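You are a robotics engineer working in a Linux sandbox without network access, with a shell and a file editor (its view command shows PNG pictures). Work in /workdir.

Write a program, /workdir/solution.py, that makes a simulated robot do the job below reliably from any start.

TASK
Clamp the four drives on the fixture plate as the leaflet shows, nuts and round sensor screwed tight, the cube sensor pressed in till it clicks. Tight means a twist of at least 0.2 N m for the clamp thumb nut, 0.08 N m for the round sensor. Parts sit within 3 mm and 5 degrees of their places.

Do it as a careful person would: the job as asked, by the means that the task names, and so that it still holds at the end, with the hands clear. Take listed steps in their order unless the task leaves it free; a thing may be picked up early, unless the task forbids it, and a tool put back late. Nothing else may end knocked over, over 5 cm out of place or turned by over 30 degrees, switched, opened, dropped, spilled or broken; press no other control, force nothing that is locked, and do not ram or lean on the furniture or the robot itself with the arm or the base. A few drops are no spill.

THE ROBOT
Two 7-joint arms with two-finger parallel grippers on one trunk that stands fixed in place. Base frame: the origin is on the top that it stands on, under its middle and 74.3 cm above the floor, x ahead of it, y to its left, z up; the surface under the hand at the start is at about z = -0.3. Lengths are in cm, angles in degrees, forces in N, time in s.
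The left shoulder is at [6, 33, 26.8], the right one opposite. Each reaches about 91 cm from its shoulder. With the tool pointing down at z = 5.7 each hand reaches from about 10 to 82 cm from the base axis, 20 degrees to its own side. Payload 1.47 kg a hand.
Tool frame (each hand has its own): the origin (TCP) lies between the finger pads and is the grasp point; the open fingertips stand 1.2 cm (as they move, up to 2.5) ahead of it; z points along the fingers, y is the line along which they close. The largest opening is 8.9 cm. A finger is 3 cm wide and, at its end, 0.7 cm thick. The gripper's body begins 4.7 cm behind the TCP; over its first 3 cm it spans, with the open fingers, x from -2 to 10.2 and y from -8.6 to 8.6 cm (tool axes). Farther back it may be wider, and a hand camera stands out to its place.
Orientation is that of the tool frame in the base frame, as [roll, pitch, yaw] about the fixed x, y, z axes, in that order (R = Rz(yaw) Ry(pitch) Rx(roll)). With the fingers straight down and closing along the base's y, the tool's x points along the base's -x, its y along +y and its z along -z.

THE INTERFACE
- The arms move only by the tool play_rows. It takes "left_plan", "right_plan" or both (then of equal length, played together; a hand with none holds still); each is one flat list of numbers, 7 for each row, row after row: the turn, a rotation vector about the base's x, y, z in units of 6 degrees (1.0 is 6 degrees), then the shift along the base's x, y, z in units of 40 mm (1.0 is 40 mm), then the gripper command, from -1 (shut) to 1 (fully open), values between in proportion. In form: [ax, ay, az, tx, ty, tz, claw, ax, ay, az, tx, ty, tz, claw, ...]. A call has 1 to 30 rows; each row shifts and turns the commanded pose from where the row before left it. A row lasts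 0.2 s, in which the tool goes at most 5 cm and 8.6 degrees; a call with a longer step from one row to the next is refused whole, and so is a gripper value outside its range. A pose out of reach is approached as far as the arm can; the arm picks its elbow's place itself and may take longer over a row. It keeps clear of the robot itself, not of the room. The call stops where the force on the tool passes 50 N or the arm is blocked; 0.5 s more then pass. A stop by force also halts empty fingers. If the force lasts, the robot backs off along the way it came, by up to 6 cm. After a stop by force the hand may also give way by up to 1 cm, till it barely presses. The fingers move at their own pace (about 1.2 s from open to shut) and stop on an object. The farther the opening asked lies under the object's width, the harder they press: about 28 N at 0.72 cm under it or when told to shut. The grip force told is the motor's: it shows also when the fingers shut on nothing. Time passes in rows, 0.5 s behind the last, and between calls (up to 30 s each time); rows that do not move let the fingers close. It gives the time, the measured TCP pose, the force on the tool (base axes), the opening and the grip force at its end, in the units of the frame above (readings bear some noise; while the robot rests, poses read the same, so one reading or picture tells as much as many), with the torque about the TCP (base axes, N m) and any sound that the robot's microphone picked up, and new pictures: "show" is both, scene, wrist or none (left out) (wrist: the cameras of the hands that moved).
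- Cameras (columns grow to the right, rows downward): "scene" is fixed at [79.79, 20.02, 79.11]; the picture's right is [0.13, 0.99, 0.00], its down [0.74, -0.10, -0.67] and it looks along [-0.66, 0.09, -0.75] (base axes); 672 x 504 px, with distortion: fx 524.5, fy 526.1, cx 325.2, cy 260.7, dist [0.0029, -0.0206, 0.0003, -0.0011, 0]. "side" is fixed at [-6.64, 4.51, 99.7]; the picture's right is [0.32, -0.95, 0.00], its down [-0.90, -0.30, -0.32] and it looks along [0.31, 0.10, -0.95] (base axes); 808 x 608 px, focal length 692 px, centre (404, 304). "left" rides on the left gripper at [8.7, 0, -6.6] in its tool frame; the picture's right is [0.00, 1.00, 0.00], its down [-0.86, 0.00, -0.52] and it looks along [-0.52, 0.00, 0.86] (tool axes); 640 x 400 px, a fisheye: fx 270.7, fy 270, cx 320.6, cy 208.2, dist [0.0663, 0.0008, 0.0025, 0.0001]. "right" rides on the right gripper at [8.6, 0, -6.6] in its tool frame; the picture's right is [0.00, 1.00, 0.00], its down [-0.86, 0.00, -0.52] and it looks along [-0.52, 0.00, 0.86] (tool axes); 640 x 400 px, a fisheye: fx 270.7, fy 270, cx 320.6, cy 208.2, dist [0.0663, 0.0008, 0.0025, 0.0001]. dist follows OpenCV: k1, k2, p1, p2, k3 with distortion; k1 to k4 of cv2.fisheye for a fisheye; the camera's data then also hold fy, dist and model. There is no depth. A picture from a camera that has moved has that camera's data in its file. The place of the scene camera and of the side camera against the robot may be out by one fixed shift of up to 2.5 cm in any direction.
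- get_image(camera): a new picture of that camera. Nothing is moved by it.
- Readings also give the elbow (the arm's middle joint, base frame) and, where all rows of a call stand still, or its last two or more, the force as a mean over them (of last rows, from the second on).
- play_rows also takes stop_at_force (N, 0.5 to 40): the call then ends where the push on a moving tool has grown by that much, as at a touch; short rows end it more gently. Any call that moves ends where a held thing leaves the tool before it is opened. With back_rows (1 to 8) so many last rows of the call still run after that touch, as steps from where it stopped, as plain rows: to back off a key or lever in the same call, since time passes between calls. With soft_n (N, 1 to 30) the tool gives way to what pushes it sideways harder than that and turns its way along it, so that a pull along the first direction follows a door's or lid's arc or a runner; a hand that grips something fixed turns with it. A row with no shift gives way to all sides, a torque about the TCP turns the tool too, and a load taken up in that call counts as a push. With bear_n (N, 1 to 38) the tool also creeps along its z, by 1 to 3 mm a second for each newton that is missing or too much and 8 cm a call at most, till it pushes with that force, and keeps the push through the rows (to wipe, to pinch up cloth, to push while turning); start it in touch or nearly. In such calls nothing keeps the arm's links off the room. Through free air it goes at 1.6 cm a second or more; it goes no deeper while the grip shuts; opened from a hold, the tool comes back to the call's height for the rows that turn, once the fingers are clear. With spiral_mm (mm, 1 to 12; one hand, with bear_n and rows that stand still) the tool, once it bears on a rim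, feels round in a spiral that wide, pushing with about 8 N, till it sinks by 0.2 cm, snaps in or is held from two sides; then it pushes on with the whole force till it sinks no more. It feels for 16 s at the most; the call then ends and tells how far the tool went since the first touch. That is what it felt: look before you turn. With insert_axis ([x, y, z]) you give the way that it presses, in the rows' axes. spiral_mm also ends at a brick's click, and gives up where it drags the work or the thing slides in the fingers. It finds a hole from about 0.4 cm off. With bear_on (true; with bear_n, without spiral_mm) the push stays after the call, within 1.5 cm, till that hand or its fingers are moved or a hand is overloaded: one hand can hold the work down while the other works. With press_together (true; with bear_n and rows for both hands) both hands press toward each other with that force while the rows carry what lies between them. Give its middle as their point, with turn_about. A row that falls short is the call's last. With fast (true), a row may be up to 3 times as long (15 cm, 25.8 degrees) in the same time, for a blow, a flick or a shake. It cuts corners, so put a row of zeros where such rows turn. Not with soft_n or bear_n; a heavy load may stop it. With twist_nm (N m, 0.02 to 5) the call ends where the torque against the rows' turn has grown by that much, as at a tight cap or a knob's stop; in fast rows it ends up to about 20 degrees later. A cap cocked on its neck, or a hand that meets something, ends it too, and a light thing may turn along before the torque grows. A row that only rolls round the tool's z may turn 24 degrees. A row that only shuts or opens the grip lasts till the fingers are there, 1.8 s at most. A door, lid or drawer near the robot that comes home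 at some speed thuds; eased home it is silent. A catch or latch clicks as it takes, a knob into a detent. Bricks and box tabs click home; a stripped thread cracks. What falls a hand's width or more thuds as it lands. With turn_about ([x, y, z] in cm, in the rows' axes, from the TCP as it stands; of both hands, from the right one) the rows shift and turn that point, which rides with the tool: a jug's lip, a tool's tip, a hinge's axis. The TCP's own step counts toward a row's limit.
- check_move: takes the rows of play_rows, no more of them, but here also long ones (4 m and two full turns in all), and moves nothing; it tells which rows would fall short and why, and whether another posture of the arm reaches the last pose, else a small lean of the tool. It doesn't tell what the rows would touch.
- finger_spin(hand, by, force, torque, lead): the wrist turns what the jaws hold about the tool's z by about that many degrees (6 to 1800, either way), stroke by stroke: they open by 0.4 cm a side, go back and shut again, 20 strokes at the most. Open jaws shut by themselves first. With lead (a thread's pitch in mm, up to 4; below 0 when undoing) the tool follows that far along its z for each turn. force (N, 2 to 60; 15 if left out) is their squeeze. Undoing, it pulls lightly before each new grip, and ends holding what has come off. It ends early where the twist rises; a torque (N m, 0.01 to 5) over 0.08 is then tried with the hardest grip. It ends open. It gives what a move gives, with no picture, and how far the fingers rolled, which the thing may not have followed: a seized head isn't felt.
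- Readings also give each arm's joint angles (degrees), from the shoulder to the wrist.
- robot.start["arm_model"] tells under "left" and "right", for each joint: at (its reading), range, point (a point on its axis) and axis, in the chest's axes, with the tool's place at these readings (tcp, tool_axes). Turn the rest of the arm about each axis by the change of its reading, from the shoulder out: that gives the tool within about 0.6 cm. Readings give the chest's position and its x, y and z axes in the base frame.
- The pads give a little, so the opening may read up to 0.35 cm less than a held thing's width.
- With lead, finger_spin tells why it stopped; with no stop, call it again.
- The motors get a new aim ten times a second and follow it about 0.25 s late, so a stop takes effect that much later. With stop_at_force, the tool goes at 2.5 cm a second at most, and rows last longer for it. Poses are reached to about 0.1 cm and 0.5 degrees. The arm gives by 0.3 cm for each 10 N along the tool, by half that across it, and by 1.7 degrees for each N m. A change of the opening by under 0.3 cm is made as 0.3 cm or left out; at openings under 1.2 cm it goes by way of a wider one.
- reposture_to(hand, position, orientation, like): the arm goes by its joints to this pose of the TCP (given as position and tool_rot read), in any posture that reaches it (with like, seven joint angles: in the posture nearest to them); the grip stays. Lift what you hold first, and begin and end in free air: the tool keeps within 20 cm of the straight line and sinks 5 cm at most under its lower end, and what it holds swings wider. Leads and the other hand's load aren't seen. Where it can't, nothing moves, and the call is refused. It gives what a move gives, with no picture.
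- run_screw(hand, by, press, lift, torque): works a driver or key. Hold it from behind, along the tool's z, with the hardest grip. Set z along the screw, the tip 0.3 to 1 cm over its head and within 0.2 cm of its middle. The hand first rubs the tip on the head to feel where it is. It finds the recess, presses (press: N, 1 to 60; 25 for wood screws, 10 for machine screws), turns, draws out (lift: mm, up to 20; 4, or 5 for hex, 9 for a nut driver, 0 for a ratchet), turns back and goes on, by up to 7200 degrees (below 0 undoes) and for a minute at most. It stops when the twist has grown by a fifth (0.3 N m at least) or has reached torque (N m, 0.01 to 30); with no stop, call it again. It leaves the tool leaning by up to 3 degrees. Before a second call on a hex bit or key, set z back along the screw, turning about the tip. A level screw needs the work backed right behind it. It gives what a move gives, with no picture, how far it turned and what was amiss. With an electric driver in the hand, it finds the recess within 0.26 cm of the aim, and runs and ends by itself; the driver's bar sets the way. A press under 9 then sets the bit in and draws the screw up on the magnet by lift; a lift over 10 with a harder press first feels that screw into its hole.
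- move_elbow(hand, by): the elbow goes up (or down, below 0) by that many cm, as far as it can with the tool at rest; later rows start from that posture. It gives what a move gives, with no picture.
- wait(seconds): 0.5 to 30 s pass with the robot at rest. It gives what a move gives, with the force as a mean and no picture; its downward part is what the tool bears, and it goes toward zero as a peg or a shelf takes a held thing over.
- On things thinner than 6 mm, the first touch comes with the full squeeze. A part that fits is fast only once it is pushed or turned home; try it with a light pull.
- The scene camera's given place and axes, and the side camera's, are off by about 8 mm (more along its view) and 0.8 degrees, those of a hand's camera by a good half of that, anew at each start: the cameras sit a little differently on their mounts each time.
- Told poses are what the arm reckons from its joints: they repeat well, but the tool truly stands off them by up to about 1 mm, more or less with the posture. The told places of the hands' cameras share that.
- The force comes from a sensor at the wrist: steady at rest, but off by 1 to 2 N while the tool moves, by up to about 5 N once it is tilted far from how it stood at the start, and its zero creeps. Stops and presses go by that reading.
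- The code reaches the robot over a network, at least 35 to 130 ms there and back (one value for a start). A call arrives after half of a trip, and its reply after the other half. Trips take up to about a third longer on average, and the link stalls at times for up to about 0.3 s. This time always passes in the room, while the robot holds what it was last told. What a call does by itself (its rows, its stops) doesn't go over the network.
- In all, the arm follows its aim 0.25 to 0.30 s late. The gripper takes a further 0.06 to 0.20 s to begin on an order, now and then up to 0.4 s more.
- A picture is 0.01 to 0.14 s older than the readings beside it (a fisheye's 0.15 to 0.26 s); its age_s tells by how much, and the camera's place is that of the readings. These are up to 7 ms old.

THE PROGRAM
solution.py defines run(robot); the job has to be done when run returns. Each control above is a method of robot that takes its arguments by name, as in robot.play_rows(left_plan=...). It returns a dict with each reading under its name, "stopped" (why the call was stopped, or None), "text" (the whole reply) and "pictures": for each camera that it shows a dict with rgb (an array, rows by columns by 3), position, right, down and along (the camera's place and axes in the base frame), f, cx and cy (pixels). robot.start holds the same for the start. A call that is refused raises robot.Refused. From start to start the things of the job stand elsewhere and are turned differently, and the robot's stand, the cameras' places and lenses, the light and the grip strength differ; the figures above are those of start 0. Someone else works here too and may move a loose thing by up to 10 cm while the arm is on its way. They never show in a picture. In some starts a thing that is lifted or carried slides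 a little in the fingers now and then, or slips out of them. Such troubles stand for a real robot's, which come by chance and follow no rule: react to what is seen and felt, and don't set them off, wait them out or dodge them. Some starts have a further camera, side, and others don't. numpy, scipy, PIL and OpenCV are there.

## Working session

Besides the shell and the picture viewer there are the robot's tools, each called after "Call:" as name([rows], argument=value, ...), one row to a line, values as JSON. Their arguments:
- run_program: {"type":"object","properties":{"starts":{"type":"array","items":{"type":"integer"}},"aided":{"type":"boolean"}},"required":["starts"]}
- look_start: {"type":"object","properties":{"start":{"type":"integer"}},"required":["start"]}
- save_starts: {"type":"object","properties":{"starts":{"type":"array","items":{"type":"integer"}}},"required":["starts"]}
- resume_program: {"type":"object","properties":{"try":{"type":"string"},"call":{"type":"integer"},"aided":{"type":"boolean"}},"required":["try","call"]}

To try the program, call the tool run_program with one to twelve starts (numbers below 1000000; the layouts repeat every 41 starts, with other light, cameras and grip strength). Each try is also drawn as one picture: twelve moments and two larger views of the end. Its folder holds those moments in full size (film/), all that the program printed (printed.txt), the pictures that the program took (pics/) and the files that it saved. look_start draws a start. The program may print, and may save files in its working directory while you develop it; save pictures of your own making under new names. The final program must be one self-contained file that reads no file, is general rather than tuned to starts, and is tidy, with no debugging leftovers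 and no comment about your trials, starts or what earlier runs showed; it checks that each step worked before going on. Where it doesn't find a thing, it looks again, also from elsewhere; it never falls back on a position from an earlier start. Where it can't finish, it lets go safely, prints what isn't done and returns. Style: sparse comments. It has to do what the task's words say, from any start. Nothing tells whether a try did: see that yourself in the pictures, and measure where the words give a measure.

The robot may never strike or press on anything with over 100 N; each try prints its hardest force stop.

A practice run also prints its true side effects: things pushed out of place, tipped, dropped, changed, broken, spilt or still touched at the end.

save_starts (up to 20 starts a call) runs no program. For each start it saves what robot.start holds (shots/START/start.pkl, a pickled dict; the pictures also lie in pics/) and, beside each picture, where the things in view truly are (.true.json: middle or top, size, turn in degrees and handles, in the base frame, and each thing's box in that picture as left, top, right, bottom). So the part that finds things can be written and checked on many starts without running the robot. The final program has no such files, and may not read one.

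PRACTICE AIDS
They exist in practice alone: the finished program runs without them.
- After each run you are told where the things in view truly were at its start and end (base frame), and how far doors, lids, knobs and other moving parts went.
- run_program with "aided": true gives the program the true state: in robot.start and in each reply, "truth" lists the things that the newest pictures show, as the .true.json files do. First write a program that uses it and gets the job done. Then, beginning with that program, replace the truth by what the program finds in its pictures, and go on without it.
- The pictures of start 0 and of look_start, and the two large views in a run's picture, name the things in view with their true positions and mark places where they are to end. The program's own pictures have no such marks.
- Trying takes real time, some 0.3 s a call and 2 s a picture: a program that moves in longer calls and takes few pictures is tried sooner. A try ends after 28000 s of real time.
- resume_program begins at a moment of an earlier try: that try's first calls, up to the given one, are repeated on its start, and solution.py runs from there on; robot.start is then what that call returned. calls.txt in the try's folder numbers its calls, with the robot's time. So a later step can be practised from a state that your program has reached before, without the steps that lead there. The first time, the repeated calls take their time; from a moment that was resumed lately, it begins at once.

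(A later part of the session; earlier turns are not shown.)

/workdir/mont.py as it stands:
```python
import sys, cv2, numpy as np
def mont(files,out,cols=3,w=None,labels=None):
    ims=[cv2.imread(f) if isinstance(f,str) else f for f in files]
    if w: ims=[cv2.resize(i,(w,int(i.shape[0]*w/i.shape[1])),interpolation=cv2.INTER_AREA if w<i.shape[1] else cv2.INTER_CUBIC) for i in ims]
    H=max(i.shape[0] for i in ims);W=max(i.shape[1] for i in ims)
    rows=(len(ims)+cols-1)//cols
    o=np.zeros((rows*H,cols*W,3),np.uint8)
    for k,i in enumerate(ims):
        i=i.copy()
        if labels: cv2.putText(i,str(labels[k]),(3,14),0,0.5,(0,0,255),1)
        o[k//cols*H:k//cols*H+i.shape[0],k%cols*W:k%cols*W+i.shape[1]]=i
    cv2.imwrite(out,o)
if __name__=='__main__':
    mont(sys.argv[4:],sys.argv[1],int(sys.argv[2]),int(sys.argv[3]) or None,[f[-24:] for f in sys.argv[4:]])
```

View /workdir/v/a.png

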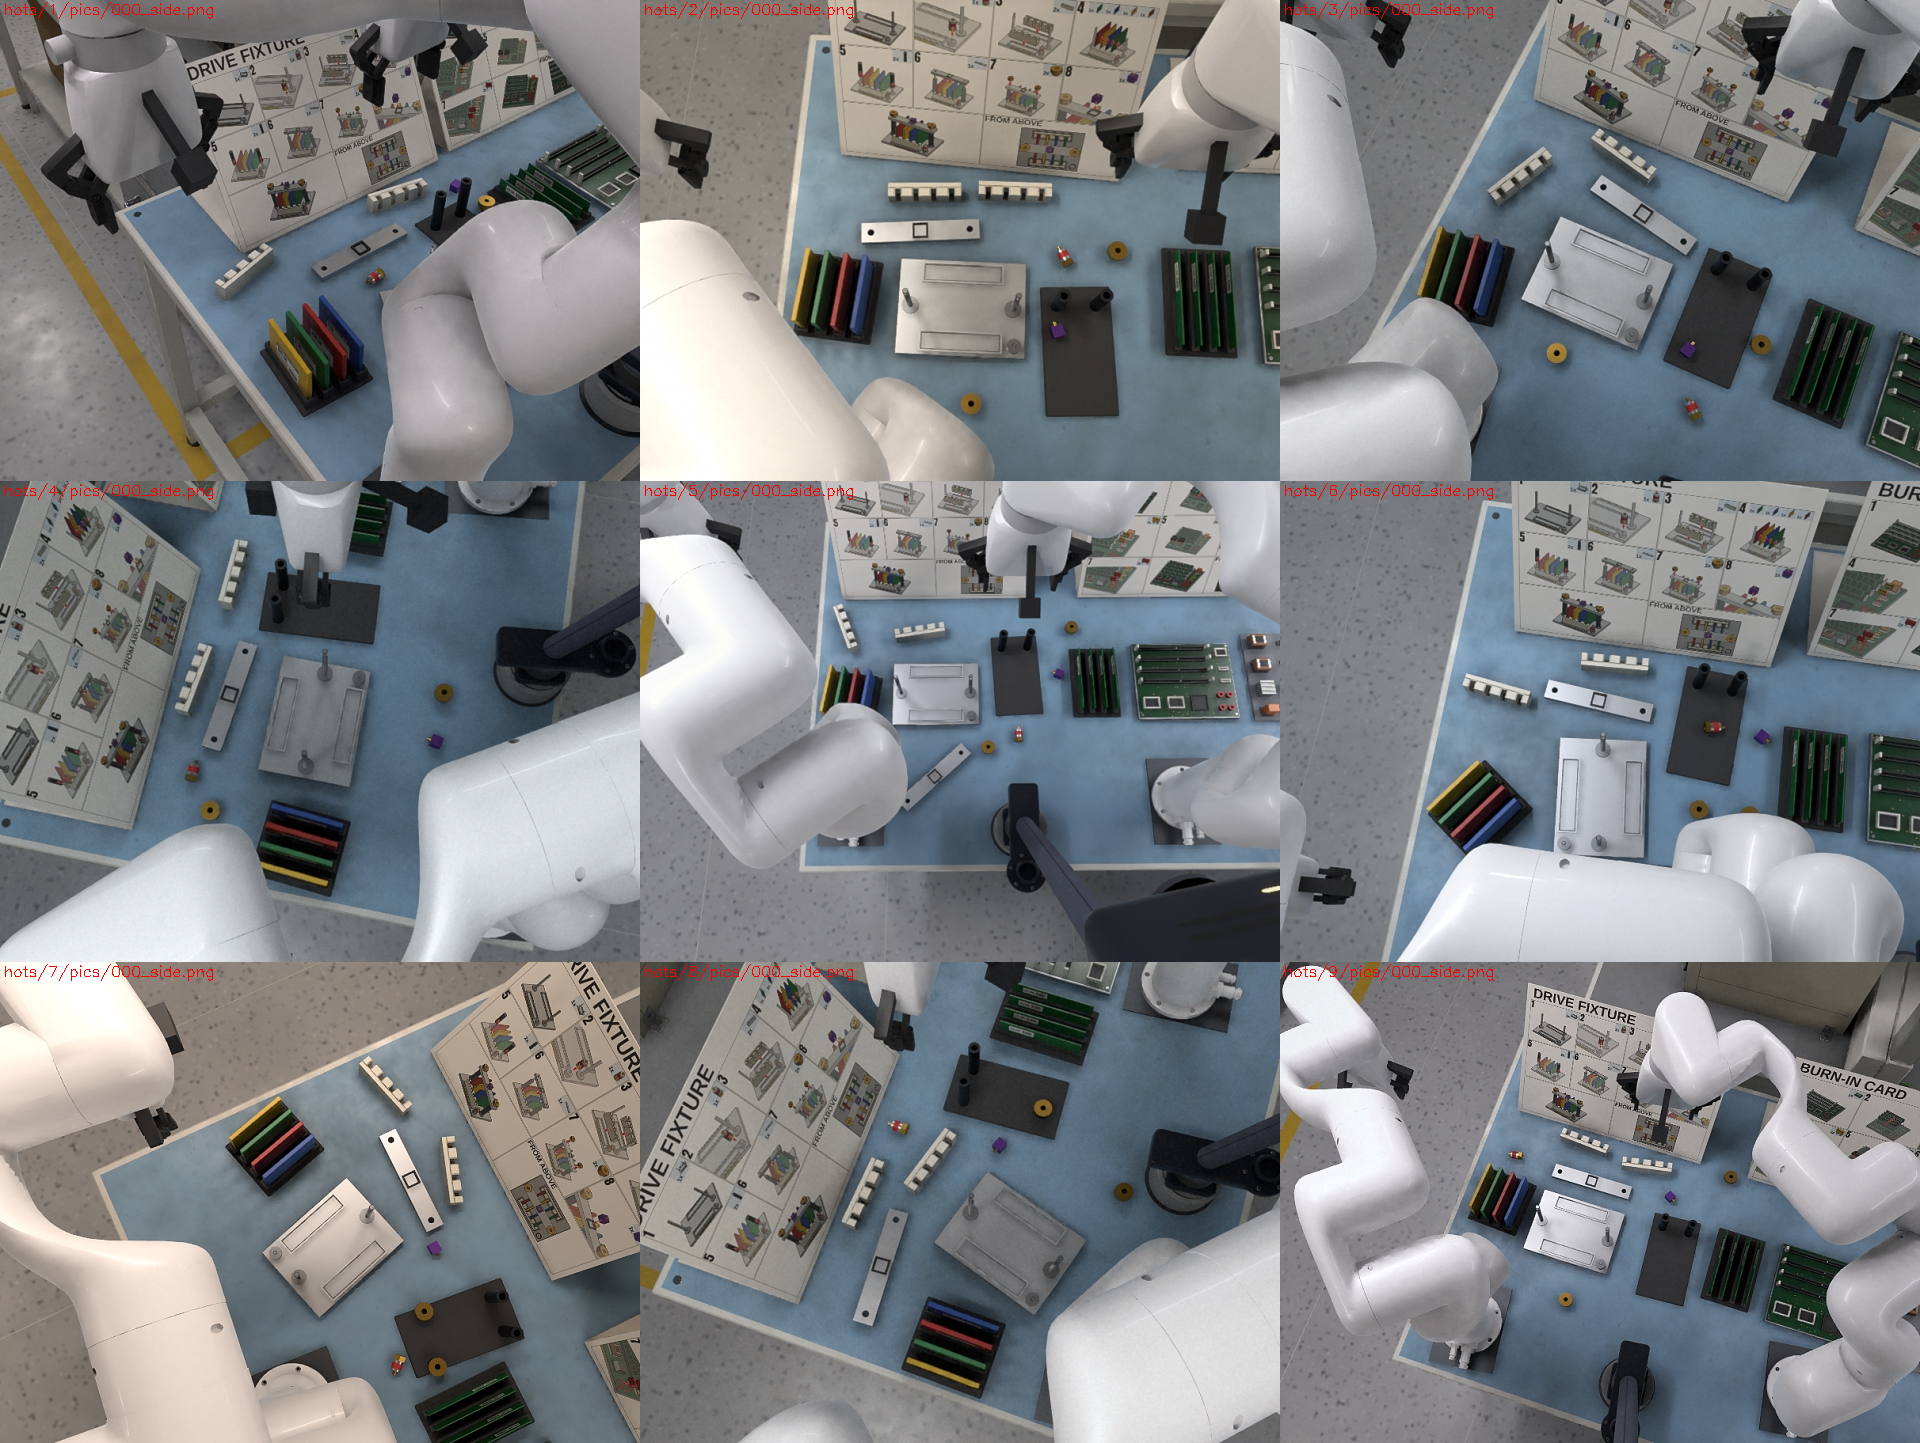

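View /workdir/v/b.png

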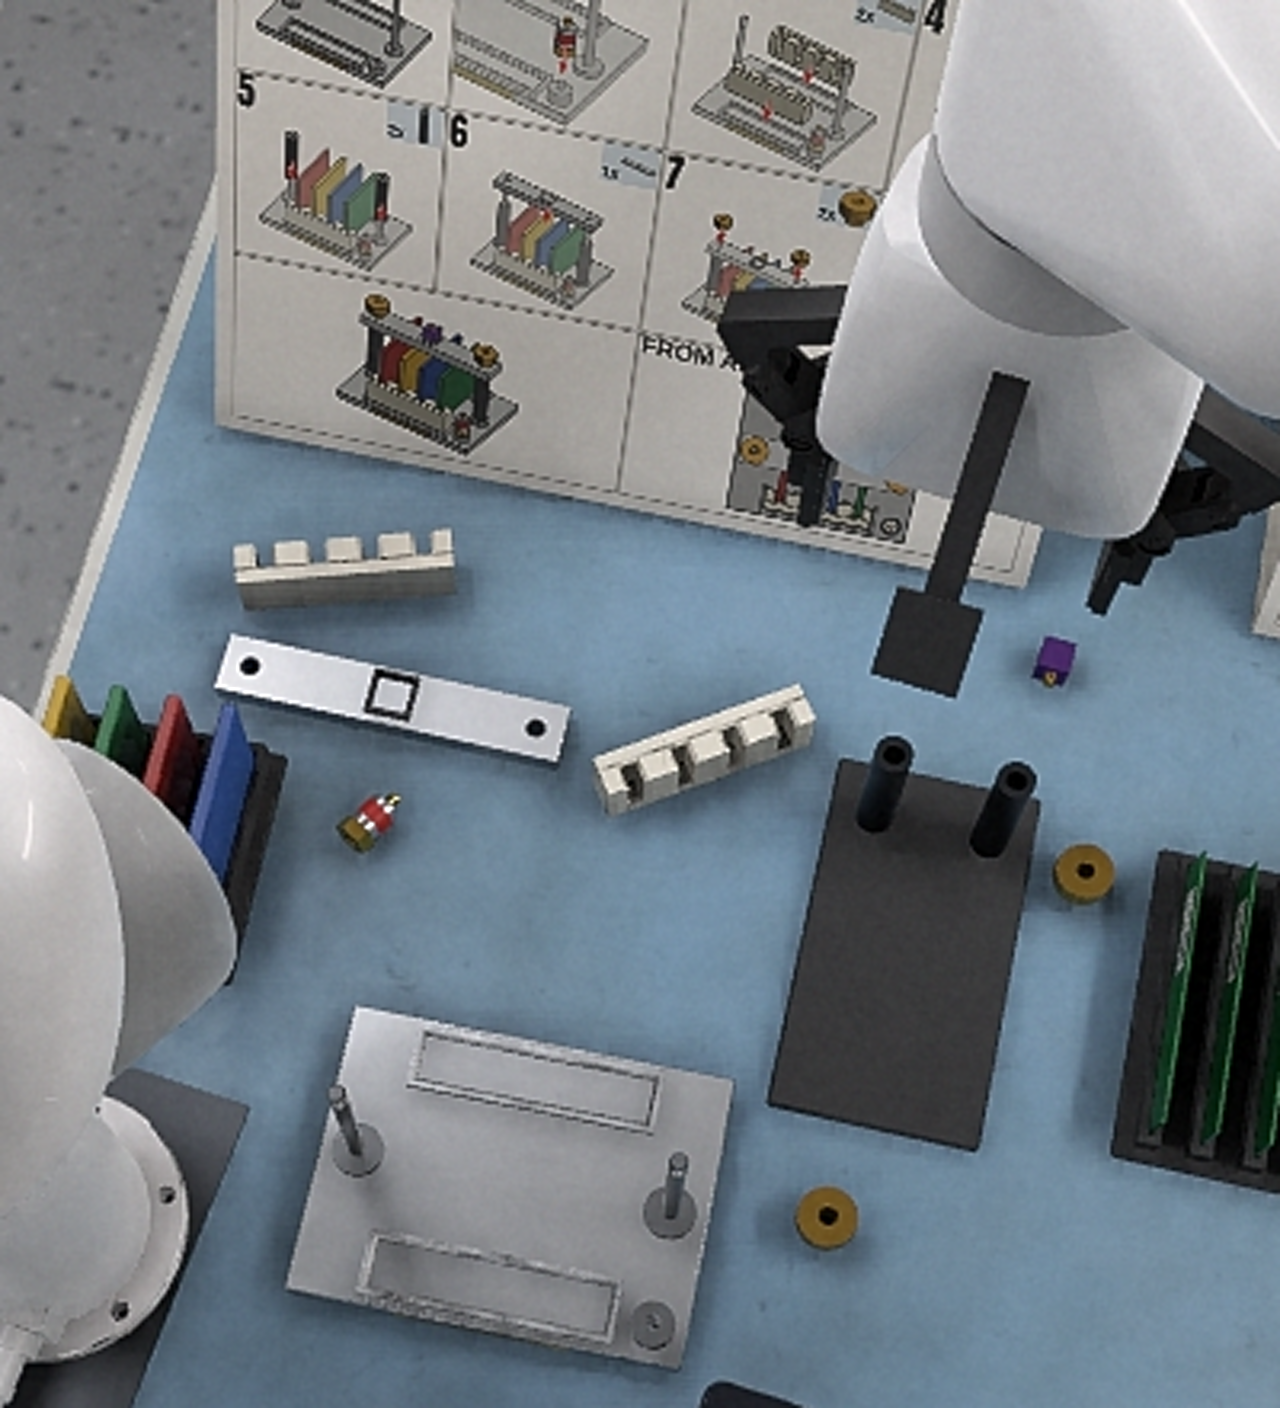

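```bash
cd /workdir && cat > tr.py <<'E'
import json,glob,pickle,os
def truth(s):
    out=[]
    for f in sorted(glob.glob(f'shots/{s}/pics/000_*.true.json')):
        for t in json.load(open(f))['things']:
            if not any(t['name']==o['name'] and t['centre']==o['centre'] for o in out): out.append(t)
    return out
E
python3 -c "
from tr import *
import collections
D=collections.defaultdict(list)
for s in list(range(42))+[82]:
    for t in truth(s): D[t['name']].append((s,t))
print({k:len(v) for k,v in D.items()})
for k in ['fixture plate','round sensor','cube sensor']:
    print(k)
    for s,t in D[k]: print(' ',s,t['centre'],t['size'],t['yaw'],t['tilt'],t['foot_top_z'],[x for x in t if x not in('name','centre','size','yaw','tilt','foot_top_z','box')] or '')
for k in D: print(k,set(tuple(t['size']) for s,t in D[k]),set(t['tilt'] for s,t in D[k]))
"; ls shots/*/pics/000_side.png | wc -l
```

```text
{'fixture plate': 43, 'comb block': 86, 'red test drive': 43, 'yellow test drive': 43, 'blue test drive': 43, 'green test drive': 43, 'spacer sleeve': 86, 'clamp bar': 43, 'clamp thumb nut': 86, 'round sensor': 43, 'cube sensor': 43, 'peg board': 32, 'memory strip': 17, 'drive fixture leaflet': 26, 'drive holder': 10, 'burn-in card': 1}
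fixture plate
  0 [14.3, 13.6, 5.4] [18.0, 13.6, 11.2] -83.0 0 [-0.3, 11.0] 
  1 [22.4, 10.1, 5.2] [18.0, 13.6, 11.2] -28.0 0 [-0.4, 10.8] 
  2 [29.4, 23.4, 4.7] [18.0, 13.6, 11.2] -89.0 0 [-1.0, 10.3] 
  3 [29.5, 17.2, 5.3] [18.0, 13.6, 11.2] -97.0 0 [-0.3, 10.9] 
  4 [31.9, 10.5, 5.6] [18.0, 13.6, 11.2] -96.0 0 [0.0, 11.2] 
  5 [28.1, 16.5, 5.2] [18.0, 13.6, 11.2] -90.0 0 [-0.4, 10.8] 
  6 [23.4, 46.2, 5.5] [18.0, 13.6, 11.2] -177.0 0 [-0.1, 11.1] 
  7 [20.6, 53.3, 5.0] [18.0, 13.6, 11.2] -160.0 0 [-0.6, 10.6] 
  8 [23.0, 15.9, 5.3] [18.0, 13.6, 11.2] 158.0 0 [-0.3, 10.9] 
  9 [28.4, 16.5, 5.0] [18.0, 13.6, 11.2] -97.0 0 [-0.7, 10.6] 
  10 [29.3, 11.4, 5.5] [18.0, 13.6, 11.2] -92.0 0 [-0.1, 11.1] 
  11 [21.0, 15.5, 5.0] [18.0, 13.6, 11.2] -83.0 0 [-0.6, 10.7] 
  12 [25.6, 14.9, 5.4] [18.0, 13.6, 11.2] 15.0 0 [-0.2, 11.0] 
  13 [25.4, 15.7, 5.1] [18.0, 13.6, 11.2] 167.0 0 [-0.5, 10.8] 
  14 [20.3, 17.3, 5.6] [18.0, 13.6, 11.2] 172.0 0 [0.0, 11.2] 
  15 [17.4, 13.5, 5.2] [18.0, 13.6, 11.2] 114.0 0 [-0.4, 10.8] 
  16 [28.1, 12.4, 4.7] [18.0, 13.6, 11.2] -88.0 0 [-0.9, 10.3] 
  17 [21.2, 16.6, 4.9] [18.0, 13.6, 11.2] -86.0 0 [-0.7, 10.5] 
  18 [32.8, 28.0, 5.5] [18.0, 13.6, 11.2] -153.0 0 [-0.1, 11.1] 
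  19 [26.3, 19.2, 4.8] [18.0, 13.6, 11.2] -83.0 0 [-0.9, 10.4] 
  20 [29.8, 24.9, 5.3] [18.0, 13.6, 11.2] -91.0 0 [-0.3, 10.9] 
  21 [13.5, 14.7, 5.6] [18.0, 13.6, 11.2] 15.0 0 [0.0, 11.2] 
  22 [16.2, 16.9, 5.2] [18.0, 13.6, 11.2] -87.0 0 [-0.4, 10.9] 
  23 [28.9, 24.7, 4.9] [18.0, 13.6, 11.2] -86.0 0 [-0.7, 10.5] 
  24 [21.9, 12.0, 5.0] [18.0, 13.6, 11.2] -49.0 0 [-0.6, 10.6] 
  25 [31.3, 17.3, 4.9] [18.0, 13.6, 11.2] -95.0 0 [-0.7, 10.5] 
  26 [27.7, 17.9, 4.8] [18.0, 13.6, 11.2] -85.0 0 [-0.8, 10.4] 
  27 [18.0, 18.8, 4.6] [18.0, 13.6, 11.2] -12.0 0 [-1.0, 10.2] 
  28 [22.3, 22.0, 5.4] [18.0, 13.6, 11.2] 83.0 0 [-0.2, 11.0] 
  29 [26.3, 20.8, 5.2] [18.0, 13.6, 11.2] -90.0 0 [-0.4, 10.8] 
  30 [27.0, 20.8, 5.0] [18.0, 13.6, 11.2] -89.0 0 [-0.6, 10.6] 
  31 [30.4, 12.3, 4.6] [18.0, 13.6, 11.2] -92.0 0 [-1.0, 10.3] 
  32 [27.7, 14.5, 5.1] [18.0, 13.6, 11.2] -94.0 0 [-0.5, 10.8] 
  33 [21.5, 14.0, 5.2] [18.0, 13.6, 11.2] 4.0 0 [-0.4, 10.8] 
  34 [27.0, 11.8, 5.5] [18.0, 13.6, 11.2] -93.0 0 [-0.1, 11.1] 
  35 [17.8, 18.5, 5.1] [18.0, 13.6, 11.2] 4.0 0 [-0.5, 10.8] 
  36 [26.0, 12.9, 4.7] [18.0, 13.6, 11.2] 166.0 0 [-0.9, 10.3] 
  37 [26.8, 22.4, 4.7] [18.0, 13.6, 11.2] -83.0 0 [-0.9, 10.4] 
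  38 [25.8, 22.7, 4.7] [18.0, 13.6, 11.2] -87.0 0 [-0.9, 10.3] 
  39 [29.2, 10.0, 4.7] [18.0, 13.6, 11.2] -95.0 0 [-0.9, 10.3] 
  40 [30.4, 15.7, 5.0] [18.0, 13.6, 11.2] 94.0 0 [-0.6, 10.6] 
  41 [14.3, 13.6, 5.1] [18.0, 13.6, 11.2] -83.0 0 [-0.5, 10.7] 
  82 [14.3, 13.6, 5.3] [18.0, 13.6, 11.2] -83.0 0 [-0.4, 10.9] 
round sensor
  0 [29.1, 25.9, 0.6] [1.9, 1.9, 3.1] 59.0 93 [-0.7, 1.9] 
  1 [36.3, 10.2, 0.4] [1.9, 1.9, 3.1] 171.0 93 [-0.9, 1.8] 
  2 [37.9, 9.1, -0.1] [1.9, 1.9, 3.1] 113.0 93 [-1.4, 1.2] 
  3 [16.5, -0.3, 0.5] [1.9, 1.9, 3.1] 121.0 93 [-0.8, 1.8] 
  4 [49.1, 19.6, 0.8] [1.9, 1.9, 3.1] -14.0 93 [-0.5, 2.1] 
  5 [19.2, -0.6, 0.4] [1.9, 1.9, 3.1] 82.0 93 [-0.9, 1.7] 
  6 [35.9, 29.6, 1.3] [1.9, 1.9, 3.1] -82.0 95 [0.2, 2.4] 
  7 [23.1, 32.7, 0.3] [1.9, 1.9, 3.1] 139.0 93 [-1.1, 1.6] 
  8 [44.0, 2.5, 0.6] [1.9, 1.9, 3.1] 76.0 93 [-0.8, 1.9] 
  9 [42.7, 32.6, 0.2] [1.9, 1.9, 3.1] 172.0 93 [-1.1, 1.5] 
  10 [18.2, -16.6, 0.7] [1.9, 1.9, 3.1] 119.0 93 [-0.6, 2.0] 
  11 [26.7, 1.5, 0.9] [1.9, 1.9, 3.1] -21.0 95 [-0.2, 2.0] 
  12 [13.3, -15.5, 0.7] [1.9, 1.9, 3.1] -6.0 95 [-0.4, 1.8] 
  13 [39.8, 35.8, 0.4] [1.9, 1.9, 3.1] 39.0 93 [-1.0, 1.7] 
  14 [33.8, 5.1, 0.8] [1.9, 1.9, 3.1] 124.0 93 [-0.5, 2.1] 
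  15 [37.1, 1.6, 0.4] [1.9, 1.9, 3.1] 167.0 93 [-0.9, 1.8] 
  16 [18.5, -2.0, 0.0] [1.9, 1.9, 3.1] 113.0 93 [-1.4, 1.3] 
  17 [23.9, 2.7, 0.7] [1.9, 1.9, 3.1] 130.0 95 [-0.3, 1.8] 
  18 [23.4, 12.9, 1.1] [1.9, 1.9, 3.1] 88.0 79 [-0.1, 2.4] 
  19 [43.0, 18.5, 0.0] [1.9, 1.9, 3.1] 93.0 95 [-1.1, 1.1] 
  20 [26.8, 9.3, 1.2] [1.9, 1.9, 3.1] -153.0 95 [0.1, 2.3] 
  21 [12.5, -10.5, 0.8] [1.9, 1.9, 3.1] 118.0 95 [-0.3, 1.9] 
  22 [34.1, -2.9, 0.5] [1.9, 1.9, 3.1] 126.0 93 [-0.9, 1.8] 
  23 [10.5, 2.1, 0.1] [1.9, 1.9, 3.1] 138.0 93 [-1.2, 1.4] 
  24 [41.7, -1.1, 0.2] [1.9, 1.9, 3.1] 38.0 93 [-1.1, 1.5] 
  25 [49.3, 1.4, 0.1] [1.9, 1.9, 3.1] -116.0 93 [-1.2, 1.4] 
  26 [20.3, -0.7, 0.7] [1.9, 1.9, 3.1] -39.0 95 [-0.4, 1.8] 
  27 [45.4, 5.2, -0.1] [1.9, 1.9, 3.1] 46.0 93 [-1.5, 1.2] 
  28 [20.2, 8.4, 0.6] [1.9, 1.9, 3.1] -149.0 93 [-0.7, 1.9] 
  29 [41.5, 2.1, 0.5] [1.9, 1.9, 3.1] 40.0 93 [-0.9, 1.8] 
  30 [7.1, 16.3, 0.2] [1.9, 1.9, 3.1] -21.0 95 [-0.9, 1.3] 
  31 [17.1, -9.5, -0.1] [1.9, 1.9, 3.1] 115.0 93 [-1.5, 1.2] 
  32 [37.1, -3.7, 0.4] [1.9, 1.9, 3.1] -20.0 93 [-1.0, 1.7] 
  33 [37.4, 6.0, 0.4] [1.9, 1.9, 3.1] 133.0 93 [-0.9, 1.7] 
  34 [14.0, 8.6, 0.7] [1.9, 1.9, 3.1] 120.0 93 [-0.6, 2.0] 
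  35 [15.3, 7.3, 0.4] [1.9, 1.9, 3.1] 128.0 93 [-1.0, 1.7] 
  36 [25.7, 0.5, -0.1] [1.9, 1.9, 3.1] -134.0 93 [-1.4, 1.3] 
  37 [12.9, -4.4, 0.0] [1.9, 1.9, 3.1] 141.0 93 [-1.4, 1.3] 
  38 [42.7, -4.2, -0.1] [1.9, 1.9, 3.1] 101.0 93 [-1.4, 1.2] 
  39 [44.4, -3.1, -0.1] [1.9, 1.9, 3.1] 139.0 93 [-1.4, 1.2] 
  40 [44.9, 30.8, 0.3] [1.9, 1.9, 3.1] 37.0 93 [-1.1, 1.6] 
  41 [29.1, 25.9, 0.4] [1.9, 1.9, 3.1] 59.0 93 [-1.0, 1.7] 
  82 [29.1, 25.9, 0.5] [1.9, 1.9, 3.1] 59.0 93 [-0.8, 1.8] 
cube sensor
  0 [47.5, -3.0, 0.5] [1.6, 1.6, 2.2] -179.0 90 [-0.3, 1.3] 
  1 [42.6, -16.2, 0.4] [1.6, 1.6, 2.2] -84.0 90 [-0.4, 1.2] 
  2 [27.0, 10.0, 0.4] [1.6, 1.6, 2.2] 19.0 90 [-0.4, 1.2] 
  3 [24.1, 2.3, 1.1] [1.6, 1.6, 2.2] 8.0 90 [0.3, 1.9] 
  4 [14.1, 12.2, 0.8] [1.6, 1.6, 2.2] -19.0 90 [0.0, 1.6] 
  5 [32.6, -9.5, 0.4] [1.6, 1.6, 2.2] 66.0 90 [-0.4, 1.2] 
  6 [35.1, 21.9, 0.7] [1.6, 1.6, 2.2] -126.0 90 [-0.1, 1.5] 
  7 [35.4, 47.0, 0.2] [1.6, 1.6, 2.2] -83.0 90 [-0.6, 1.0] 
  8 [28.1, 1.8, 0.5] [1.6, 1.6, 2.2] 63.0 90 [-0.3, 1.3] 
  9 [39.7, -2.1, 0.1] [1.6, 1.6, 2.2] -128.0 90 [-0.7, 0.9] 
  10 [25.7, -5.7, 1.3] [1.6, 1.6, 2.2] -1.0 90 [0.5, 2.1] 
  11 [26.6, -4.5, 0.8] [1.6, 1.6, 2.2] 31.0 90 [0.0, 1.6] 
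  12 [49.2, 14.8, 0.6] [1.6, 1.6, 2.2] -124.0 90 [-0.2, 1.4] 
  13 [16.7, -0.6, 0.3] [1.6, 1.6, 2.2] 80.0 90 [-0.5, 1.1] 
  14 [14.4, 6.3, 0.8] [1.6, 1.6, 2.2] -150.0 90 [0.0, 1.6] 
  15 [9.4, -8.7, 0.7] [1.6, 1.6, 2.2] -171.0 90 [-0.4, 1.8] 
  16 [15.0, 12.8, -0.1] [1.6, 1.6, 2.2] 100.0 90 [-0.9, 0.7] 
  17 [36.7, 18.0, 0.1] [1.6, 1.6, 2.2] 146.0 90 [-0.7, 0.9] 
  18 [32.1, 2.7, 1.3] [1.6, 1.6, 2.2] -13.0 90 [0.5, 2.1] 
  19 [33.6, 2.1, 0.5] [1.6, 1.6, 2.2] 27.0 90 [-0.3, 1.3] 
  20 [46.5, -0.6, 0.5] [1.6, 1.6, 2.2] 36.0 90 [-0.3, 1.3] 
  21 [11.0, -1.0, 0.8] [1.6, 1.6, 2.2] -3.0 90 [0.0, 1.6] 
  22 [28.6, -4.1, 0.4] [1.6, 1.6, 2.2] 165.0 90 [-0.4, 1.2] 
  23 [16.4, 18.5, 0.1] [1.6, 1.6, 2.2] 33.0 90 [-0.7, 0.9] 
  24 [42.8, -15.7, 0.2] [1.6, 1.6, 2.2] 48.0 90 [-0.6, 1.0] 
  25 [49.0, -1.8, 0.1] [1.6, 1.6, 2.2] 154.0 90 [-0.7, 0.9] 
  26 [13.6, 20.0, 0.0] [1.6, 1.6, 2.2] 133.0 90 [-0.8, 0.8] 
  27 [14.3, -5.0, -0.2] [1.6, 1.6, 2.2] 18.0 90 [-1.0, 0.6] 
  28 [34.3, 4.3, 1.2] [1.6, 1.6, 2.2] 14.0 90 [0.4, 2.0] 
  29 [5.1, 6.5, 0.4] [1.6, 1.6, 2.2] 4.0 90 [-0.4, 1.2] 
  30 [44.9, 3.5, 0.2] [1.6, 1.6, 2.2] 7.0 90 [-0.6, 1.0] 
  31 [12.2, 5.0, -0.2] [1.6, 1.6, 2.2] 60.0 90 [-1.0, 0.6] 
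  32 [16.4, 20.9, 0.3] [1.6, 1.6, 2.2] 147.0 90 [-0.5, 1.1] 
  33 [36.2, 24.4, 0.4] [1.6, 1.6, 2.2] -83.0 90 [-0.4, 1.2] 
  34 [23.1, 0.4, 0.9] [1.6, 1.6, 2.2] 85.0 90 [-0.1, 2.0] 
  35 [33.0, 14.3, 0.3] [1.6, 1.6, 2.2] -178.0 90 [-0.5, 1.1] 
  36 [10.4, -4.4, 0.2] [1.6, 1.6, 2.2] 156.0 90 [-0.9, 1.3] 
  37 [33.3, 9.2, 0.5] [1.6, 1.6, 2.2] 25.0 90 [-0.3, 1.3] 
  38 [26.0, -2.4, 0.2] [1.6, 1.6, 2.2] -87.0 78 [-0.9, 1.4] 
  39 [15.2, -7.2, -0.1] [1.6, 1.6, 2.2] 67.0 90 [-0.9, 0.7] 
  40 [17.0, 20.2, 0.2] [1.6, 1.6, 2.2] -125.0 90 [-0.6, 1.0] 
  41 [47.5, -3.0, 0.3] [1.6, 1.6, 2.2] -179.0 90 [-0.5, 1.1] 
  82 [47.5, -3.0, 0.4] [1.6, 1.6, 2.2] -179.0 90 [-0.4, 1.2] 
fixture plate {(18.0, 13.6, 11.2)} {0}
comb block {(10.6, 2.0, 3.0)} {0}
red test drive {(0.7, 10.0, 7.0)} {0}
yellow test drive {(0.7, 10.0, 7.0)} {0}
blue test drive {(0.7, 10.0, 7.0)} {0}
green test drive {(0.7, 10.0, 7.0)} {0}
spacer sleeve {(1.8, 1.8, 7.3)} {0}
clamp bar {(17.2, 3.0, 1.6)} {0}
clamp thumb nut {(2.7, 2.7, 1.9)} {0}
round sensor {(1.9, 1.9, 3.1)} {93, 79, 95}
cube sensor {(1.6, 1.6, 2.2)} {90, 78}
peg board {(10.0, 18.0, 2.2)} {0}
memory strip {(13.3, 0.3, 3.1)} {2}
drive fixture leaflet {(42.0, 19.3, 26.5)} {0}
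drive holder {(11.0, 12.0, 2.4)} {0}
burn-in card {(21.0, 17.0, 3.4)} {0}
43
```

```bash
cd /workdir && cat > plot_lay.py <<'E'
from tr import *
import cv2,numpy as np
from mont import mont
col={'fixture plate':(180,180,180),'comb block':(255,255,255),'red test drive':(0,0,255),'yellow test drive':(0,255,255),'blue test drive':(255,80,0),'green test drive':(0,200,0),'spacer sleeve':(255,255,0),'clamp bar':(200,200,255),'clamp thumb nut':(0,160,255),'round sensor':(0,0,255),'cube sensor':(255,0,255)}
ims=[]
S=5
def px(x,y): return (int((75-y)*S),int((75-x)*S))
for s in range(41):
    im=np.zeros((80*S,100*S,3),np.uint8)
    cv2.circle(im,px(6,33),8*S,(90,90,90),1);cv2.circle(im,px(0,0),6*S,(90,90,90),1)
    for t in truth(s):
        a=np.radians(t['yaw']);R=np.array([[np.cos(a),-np.sin(a)],[np.sin(a),np.cos(a)]])
        P=np.array([[1,1],[1,-1],[-1,-1],[-1,1]])*np.array(t['size'][:2])/2@R.T+t['centre'][:2]
        cv2.polylines(im,[np.array([px(*p) for p in P])],True,col.get(t['name'],(100,100,100)),1)
        if t['name']=='fixture plate':
            cv2.circle(im,px(*(R@[7.3,-5.2]+t['centre'][:2])),5,(0,0,255),1)
    cv2.rectangle(im,(0,0),(100*S-1,80*S-1),(60,60,60))
    ims.append(im)
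mont(ims[:16],'v/l0.png',4,None,list(range(16)))
mont(ims[16:32],'v/l1.png',4,None,list(range(16,32)))
mont(ims[32:],'v/l2.png',4,None,list(range(32,41)))
E
python3 plot_lay.py; python3 -c "
from tr import *
for s in range(41):
    for t in truth(s):
        if t['name'] in('drive fixture leaflet','drive holder'): print(s,t['name'],t['centre'],t['yaw'],t['foot_top_z'])
"
```

```text
1 drive fixture leaflet [61.5, 0.3, 12.9] -95.0 [-0.4, 26.1]
3 drive fixture leaflet [61.7, 13.4, 12.9] -97.0 [-0.3, 26.2]
3 drive holder [24.7, 35.4, 0.9] -87.0 [-0.3, 2.1]
4 drive holder [32.4, 29.2, 1.2] -101.0 [0.0, 2.4]
8 drive fixture leaflet [58.4, 10.6, 13.0] -95.0 [-0.3, 26.2]
9 drive fixture leaflet [60.6, 12.7, 12.6] -97.0 [-0.7, 25.9]
10 drive fixture leaflet [61.6, 10.0, 13.1] -92.0 [-0.1, 26.4]
11 drive fixture leaflet [58.2, 12.8, 12.7] -91.0 [-0.6, 26.0]
12 drive fixture leaflet [62.9, 11.4, 13.1] -92.0 [-0.2, 26.3]
13 drive holder [28.0, 36.0, 0.7] -96.0 [-0.5, 1.9]
14 drive fixture leaflet [57.1, 11.9, 13.2] -95.0 [0.0, 26.5]
16 drive fixture leaflet [59.0, 16.3, 12.4] -91.0 [-0.9, 25.6]
17 drive fixture leaflet [52.2, 19.6, 12.5] -87.0 [-0.7, 25.8]
18 drive holder [28.5, 46.2, 1.1] -93.0 [-0.1, 2.3]
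19 drive fixture leaflet [58.5, 22.9, 12.4] -83.0 [-0.9, 25.7]
21 drive fixture leaflet [56.3, 20.3, 13.2] -82.0 [0.0, 26.5]
22 drive fixture leaflet [54.5, 15.2, 12.9] -91.0 [-0.4, 26.2]
23 drive holder [30.4, 41.6, 0.5] -81.0 [-0.7, 1.7]
24 drive fixture leaflet [60.6, 2.9, 12.6] -94.0 [-0.6, 25.9]
24 drive holder [32.1, 30.0, 0.6] -95.0 [-0.6, 1.8]
25 drive holder [27.2, 36.1, 0.5] -88.0 [-0.7, 1.7]
27 drive fixture leaflet [57.6, 24.5, 12.3] -83.0 [-1.0, 25.5]
29 drive holder [29.8, 39.6, 0.8] -95.0 [-0.4, 2.0]
29 drive fixture leaflet [58.7, 20.8, 12.9] -90.0 [-0.4, 26.1]
31 drive fixture leaflet [62.2, 10.1, 12.3] -94.0 [-1.0, 25.6]
32 drive fixture leaflet [59.3, 13.0, 12.8] -94.0 [-0.5, 26.1]
32 drive holder [27.4, 31.0, 0.7] -91.0 [-0.5, 1.9]
33 drive fixture leaflet [61.8, 10.3, 12.8] -91.0 [-0.4, 26.1]
34 drive fixture leaflet [59.3, 9.9, 13.1] -93.0 [-0.1, 26.4]
35 drive fixture leaflet [56.2, 23.2, 12.8] -84.0 [-0.5, 26.1]
36 drive holder [29.9, 28.7, 0.3] -92.0 [-0.9, 1.5]
36 drive fixture leaflet [63.1, 12.3, 12.4] -91.0 [-0.9, 25.6]
39 drive fixture leaflet [60.3, -0.3, 12.3] -95.0 [-0.9, 25.6]
40 drive fixture leaflet [63.0, 10.4, 12.7] -92.0 [-0.6, 25.9]
```

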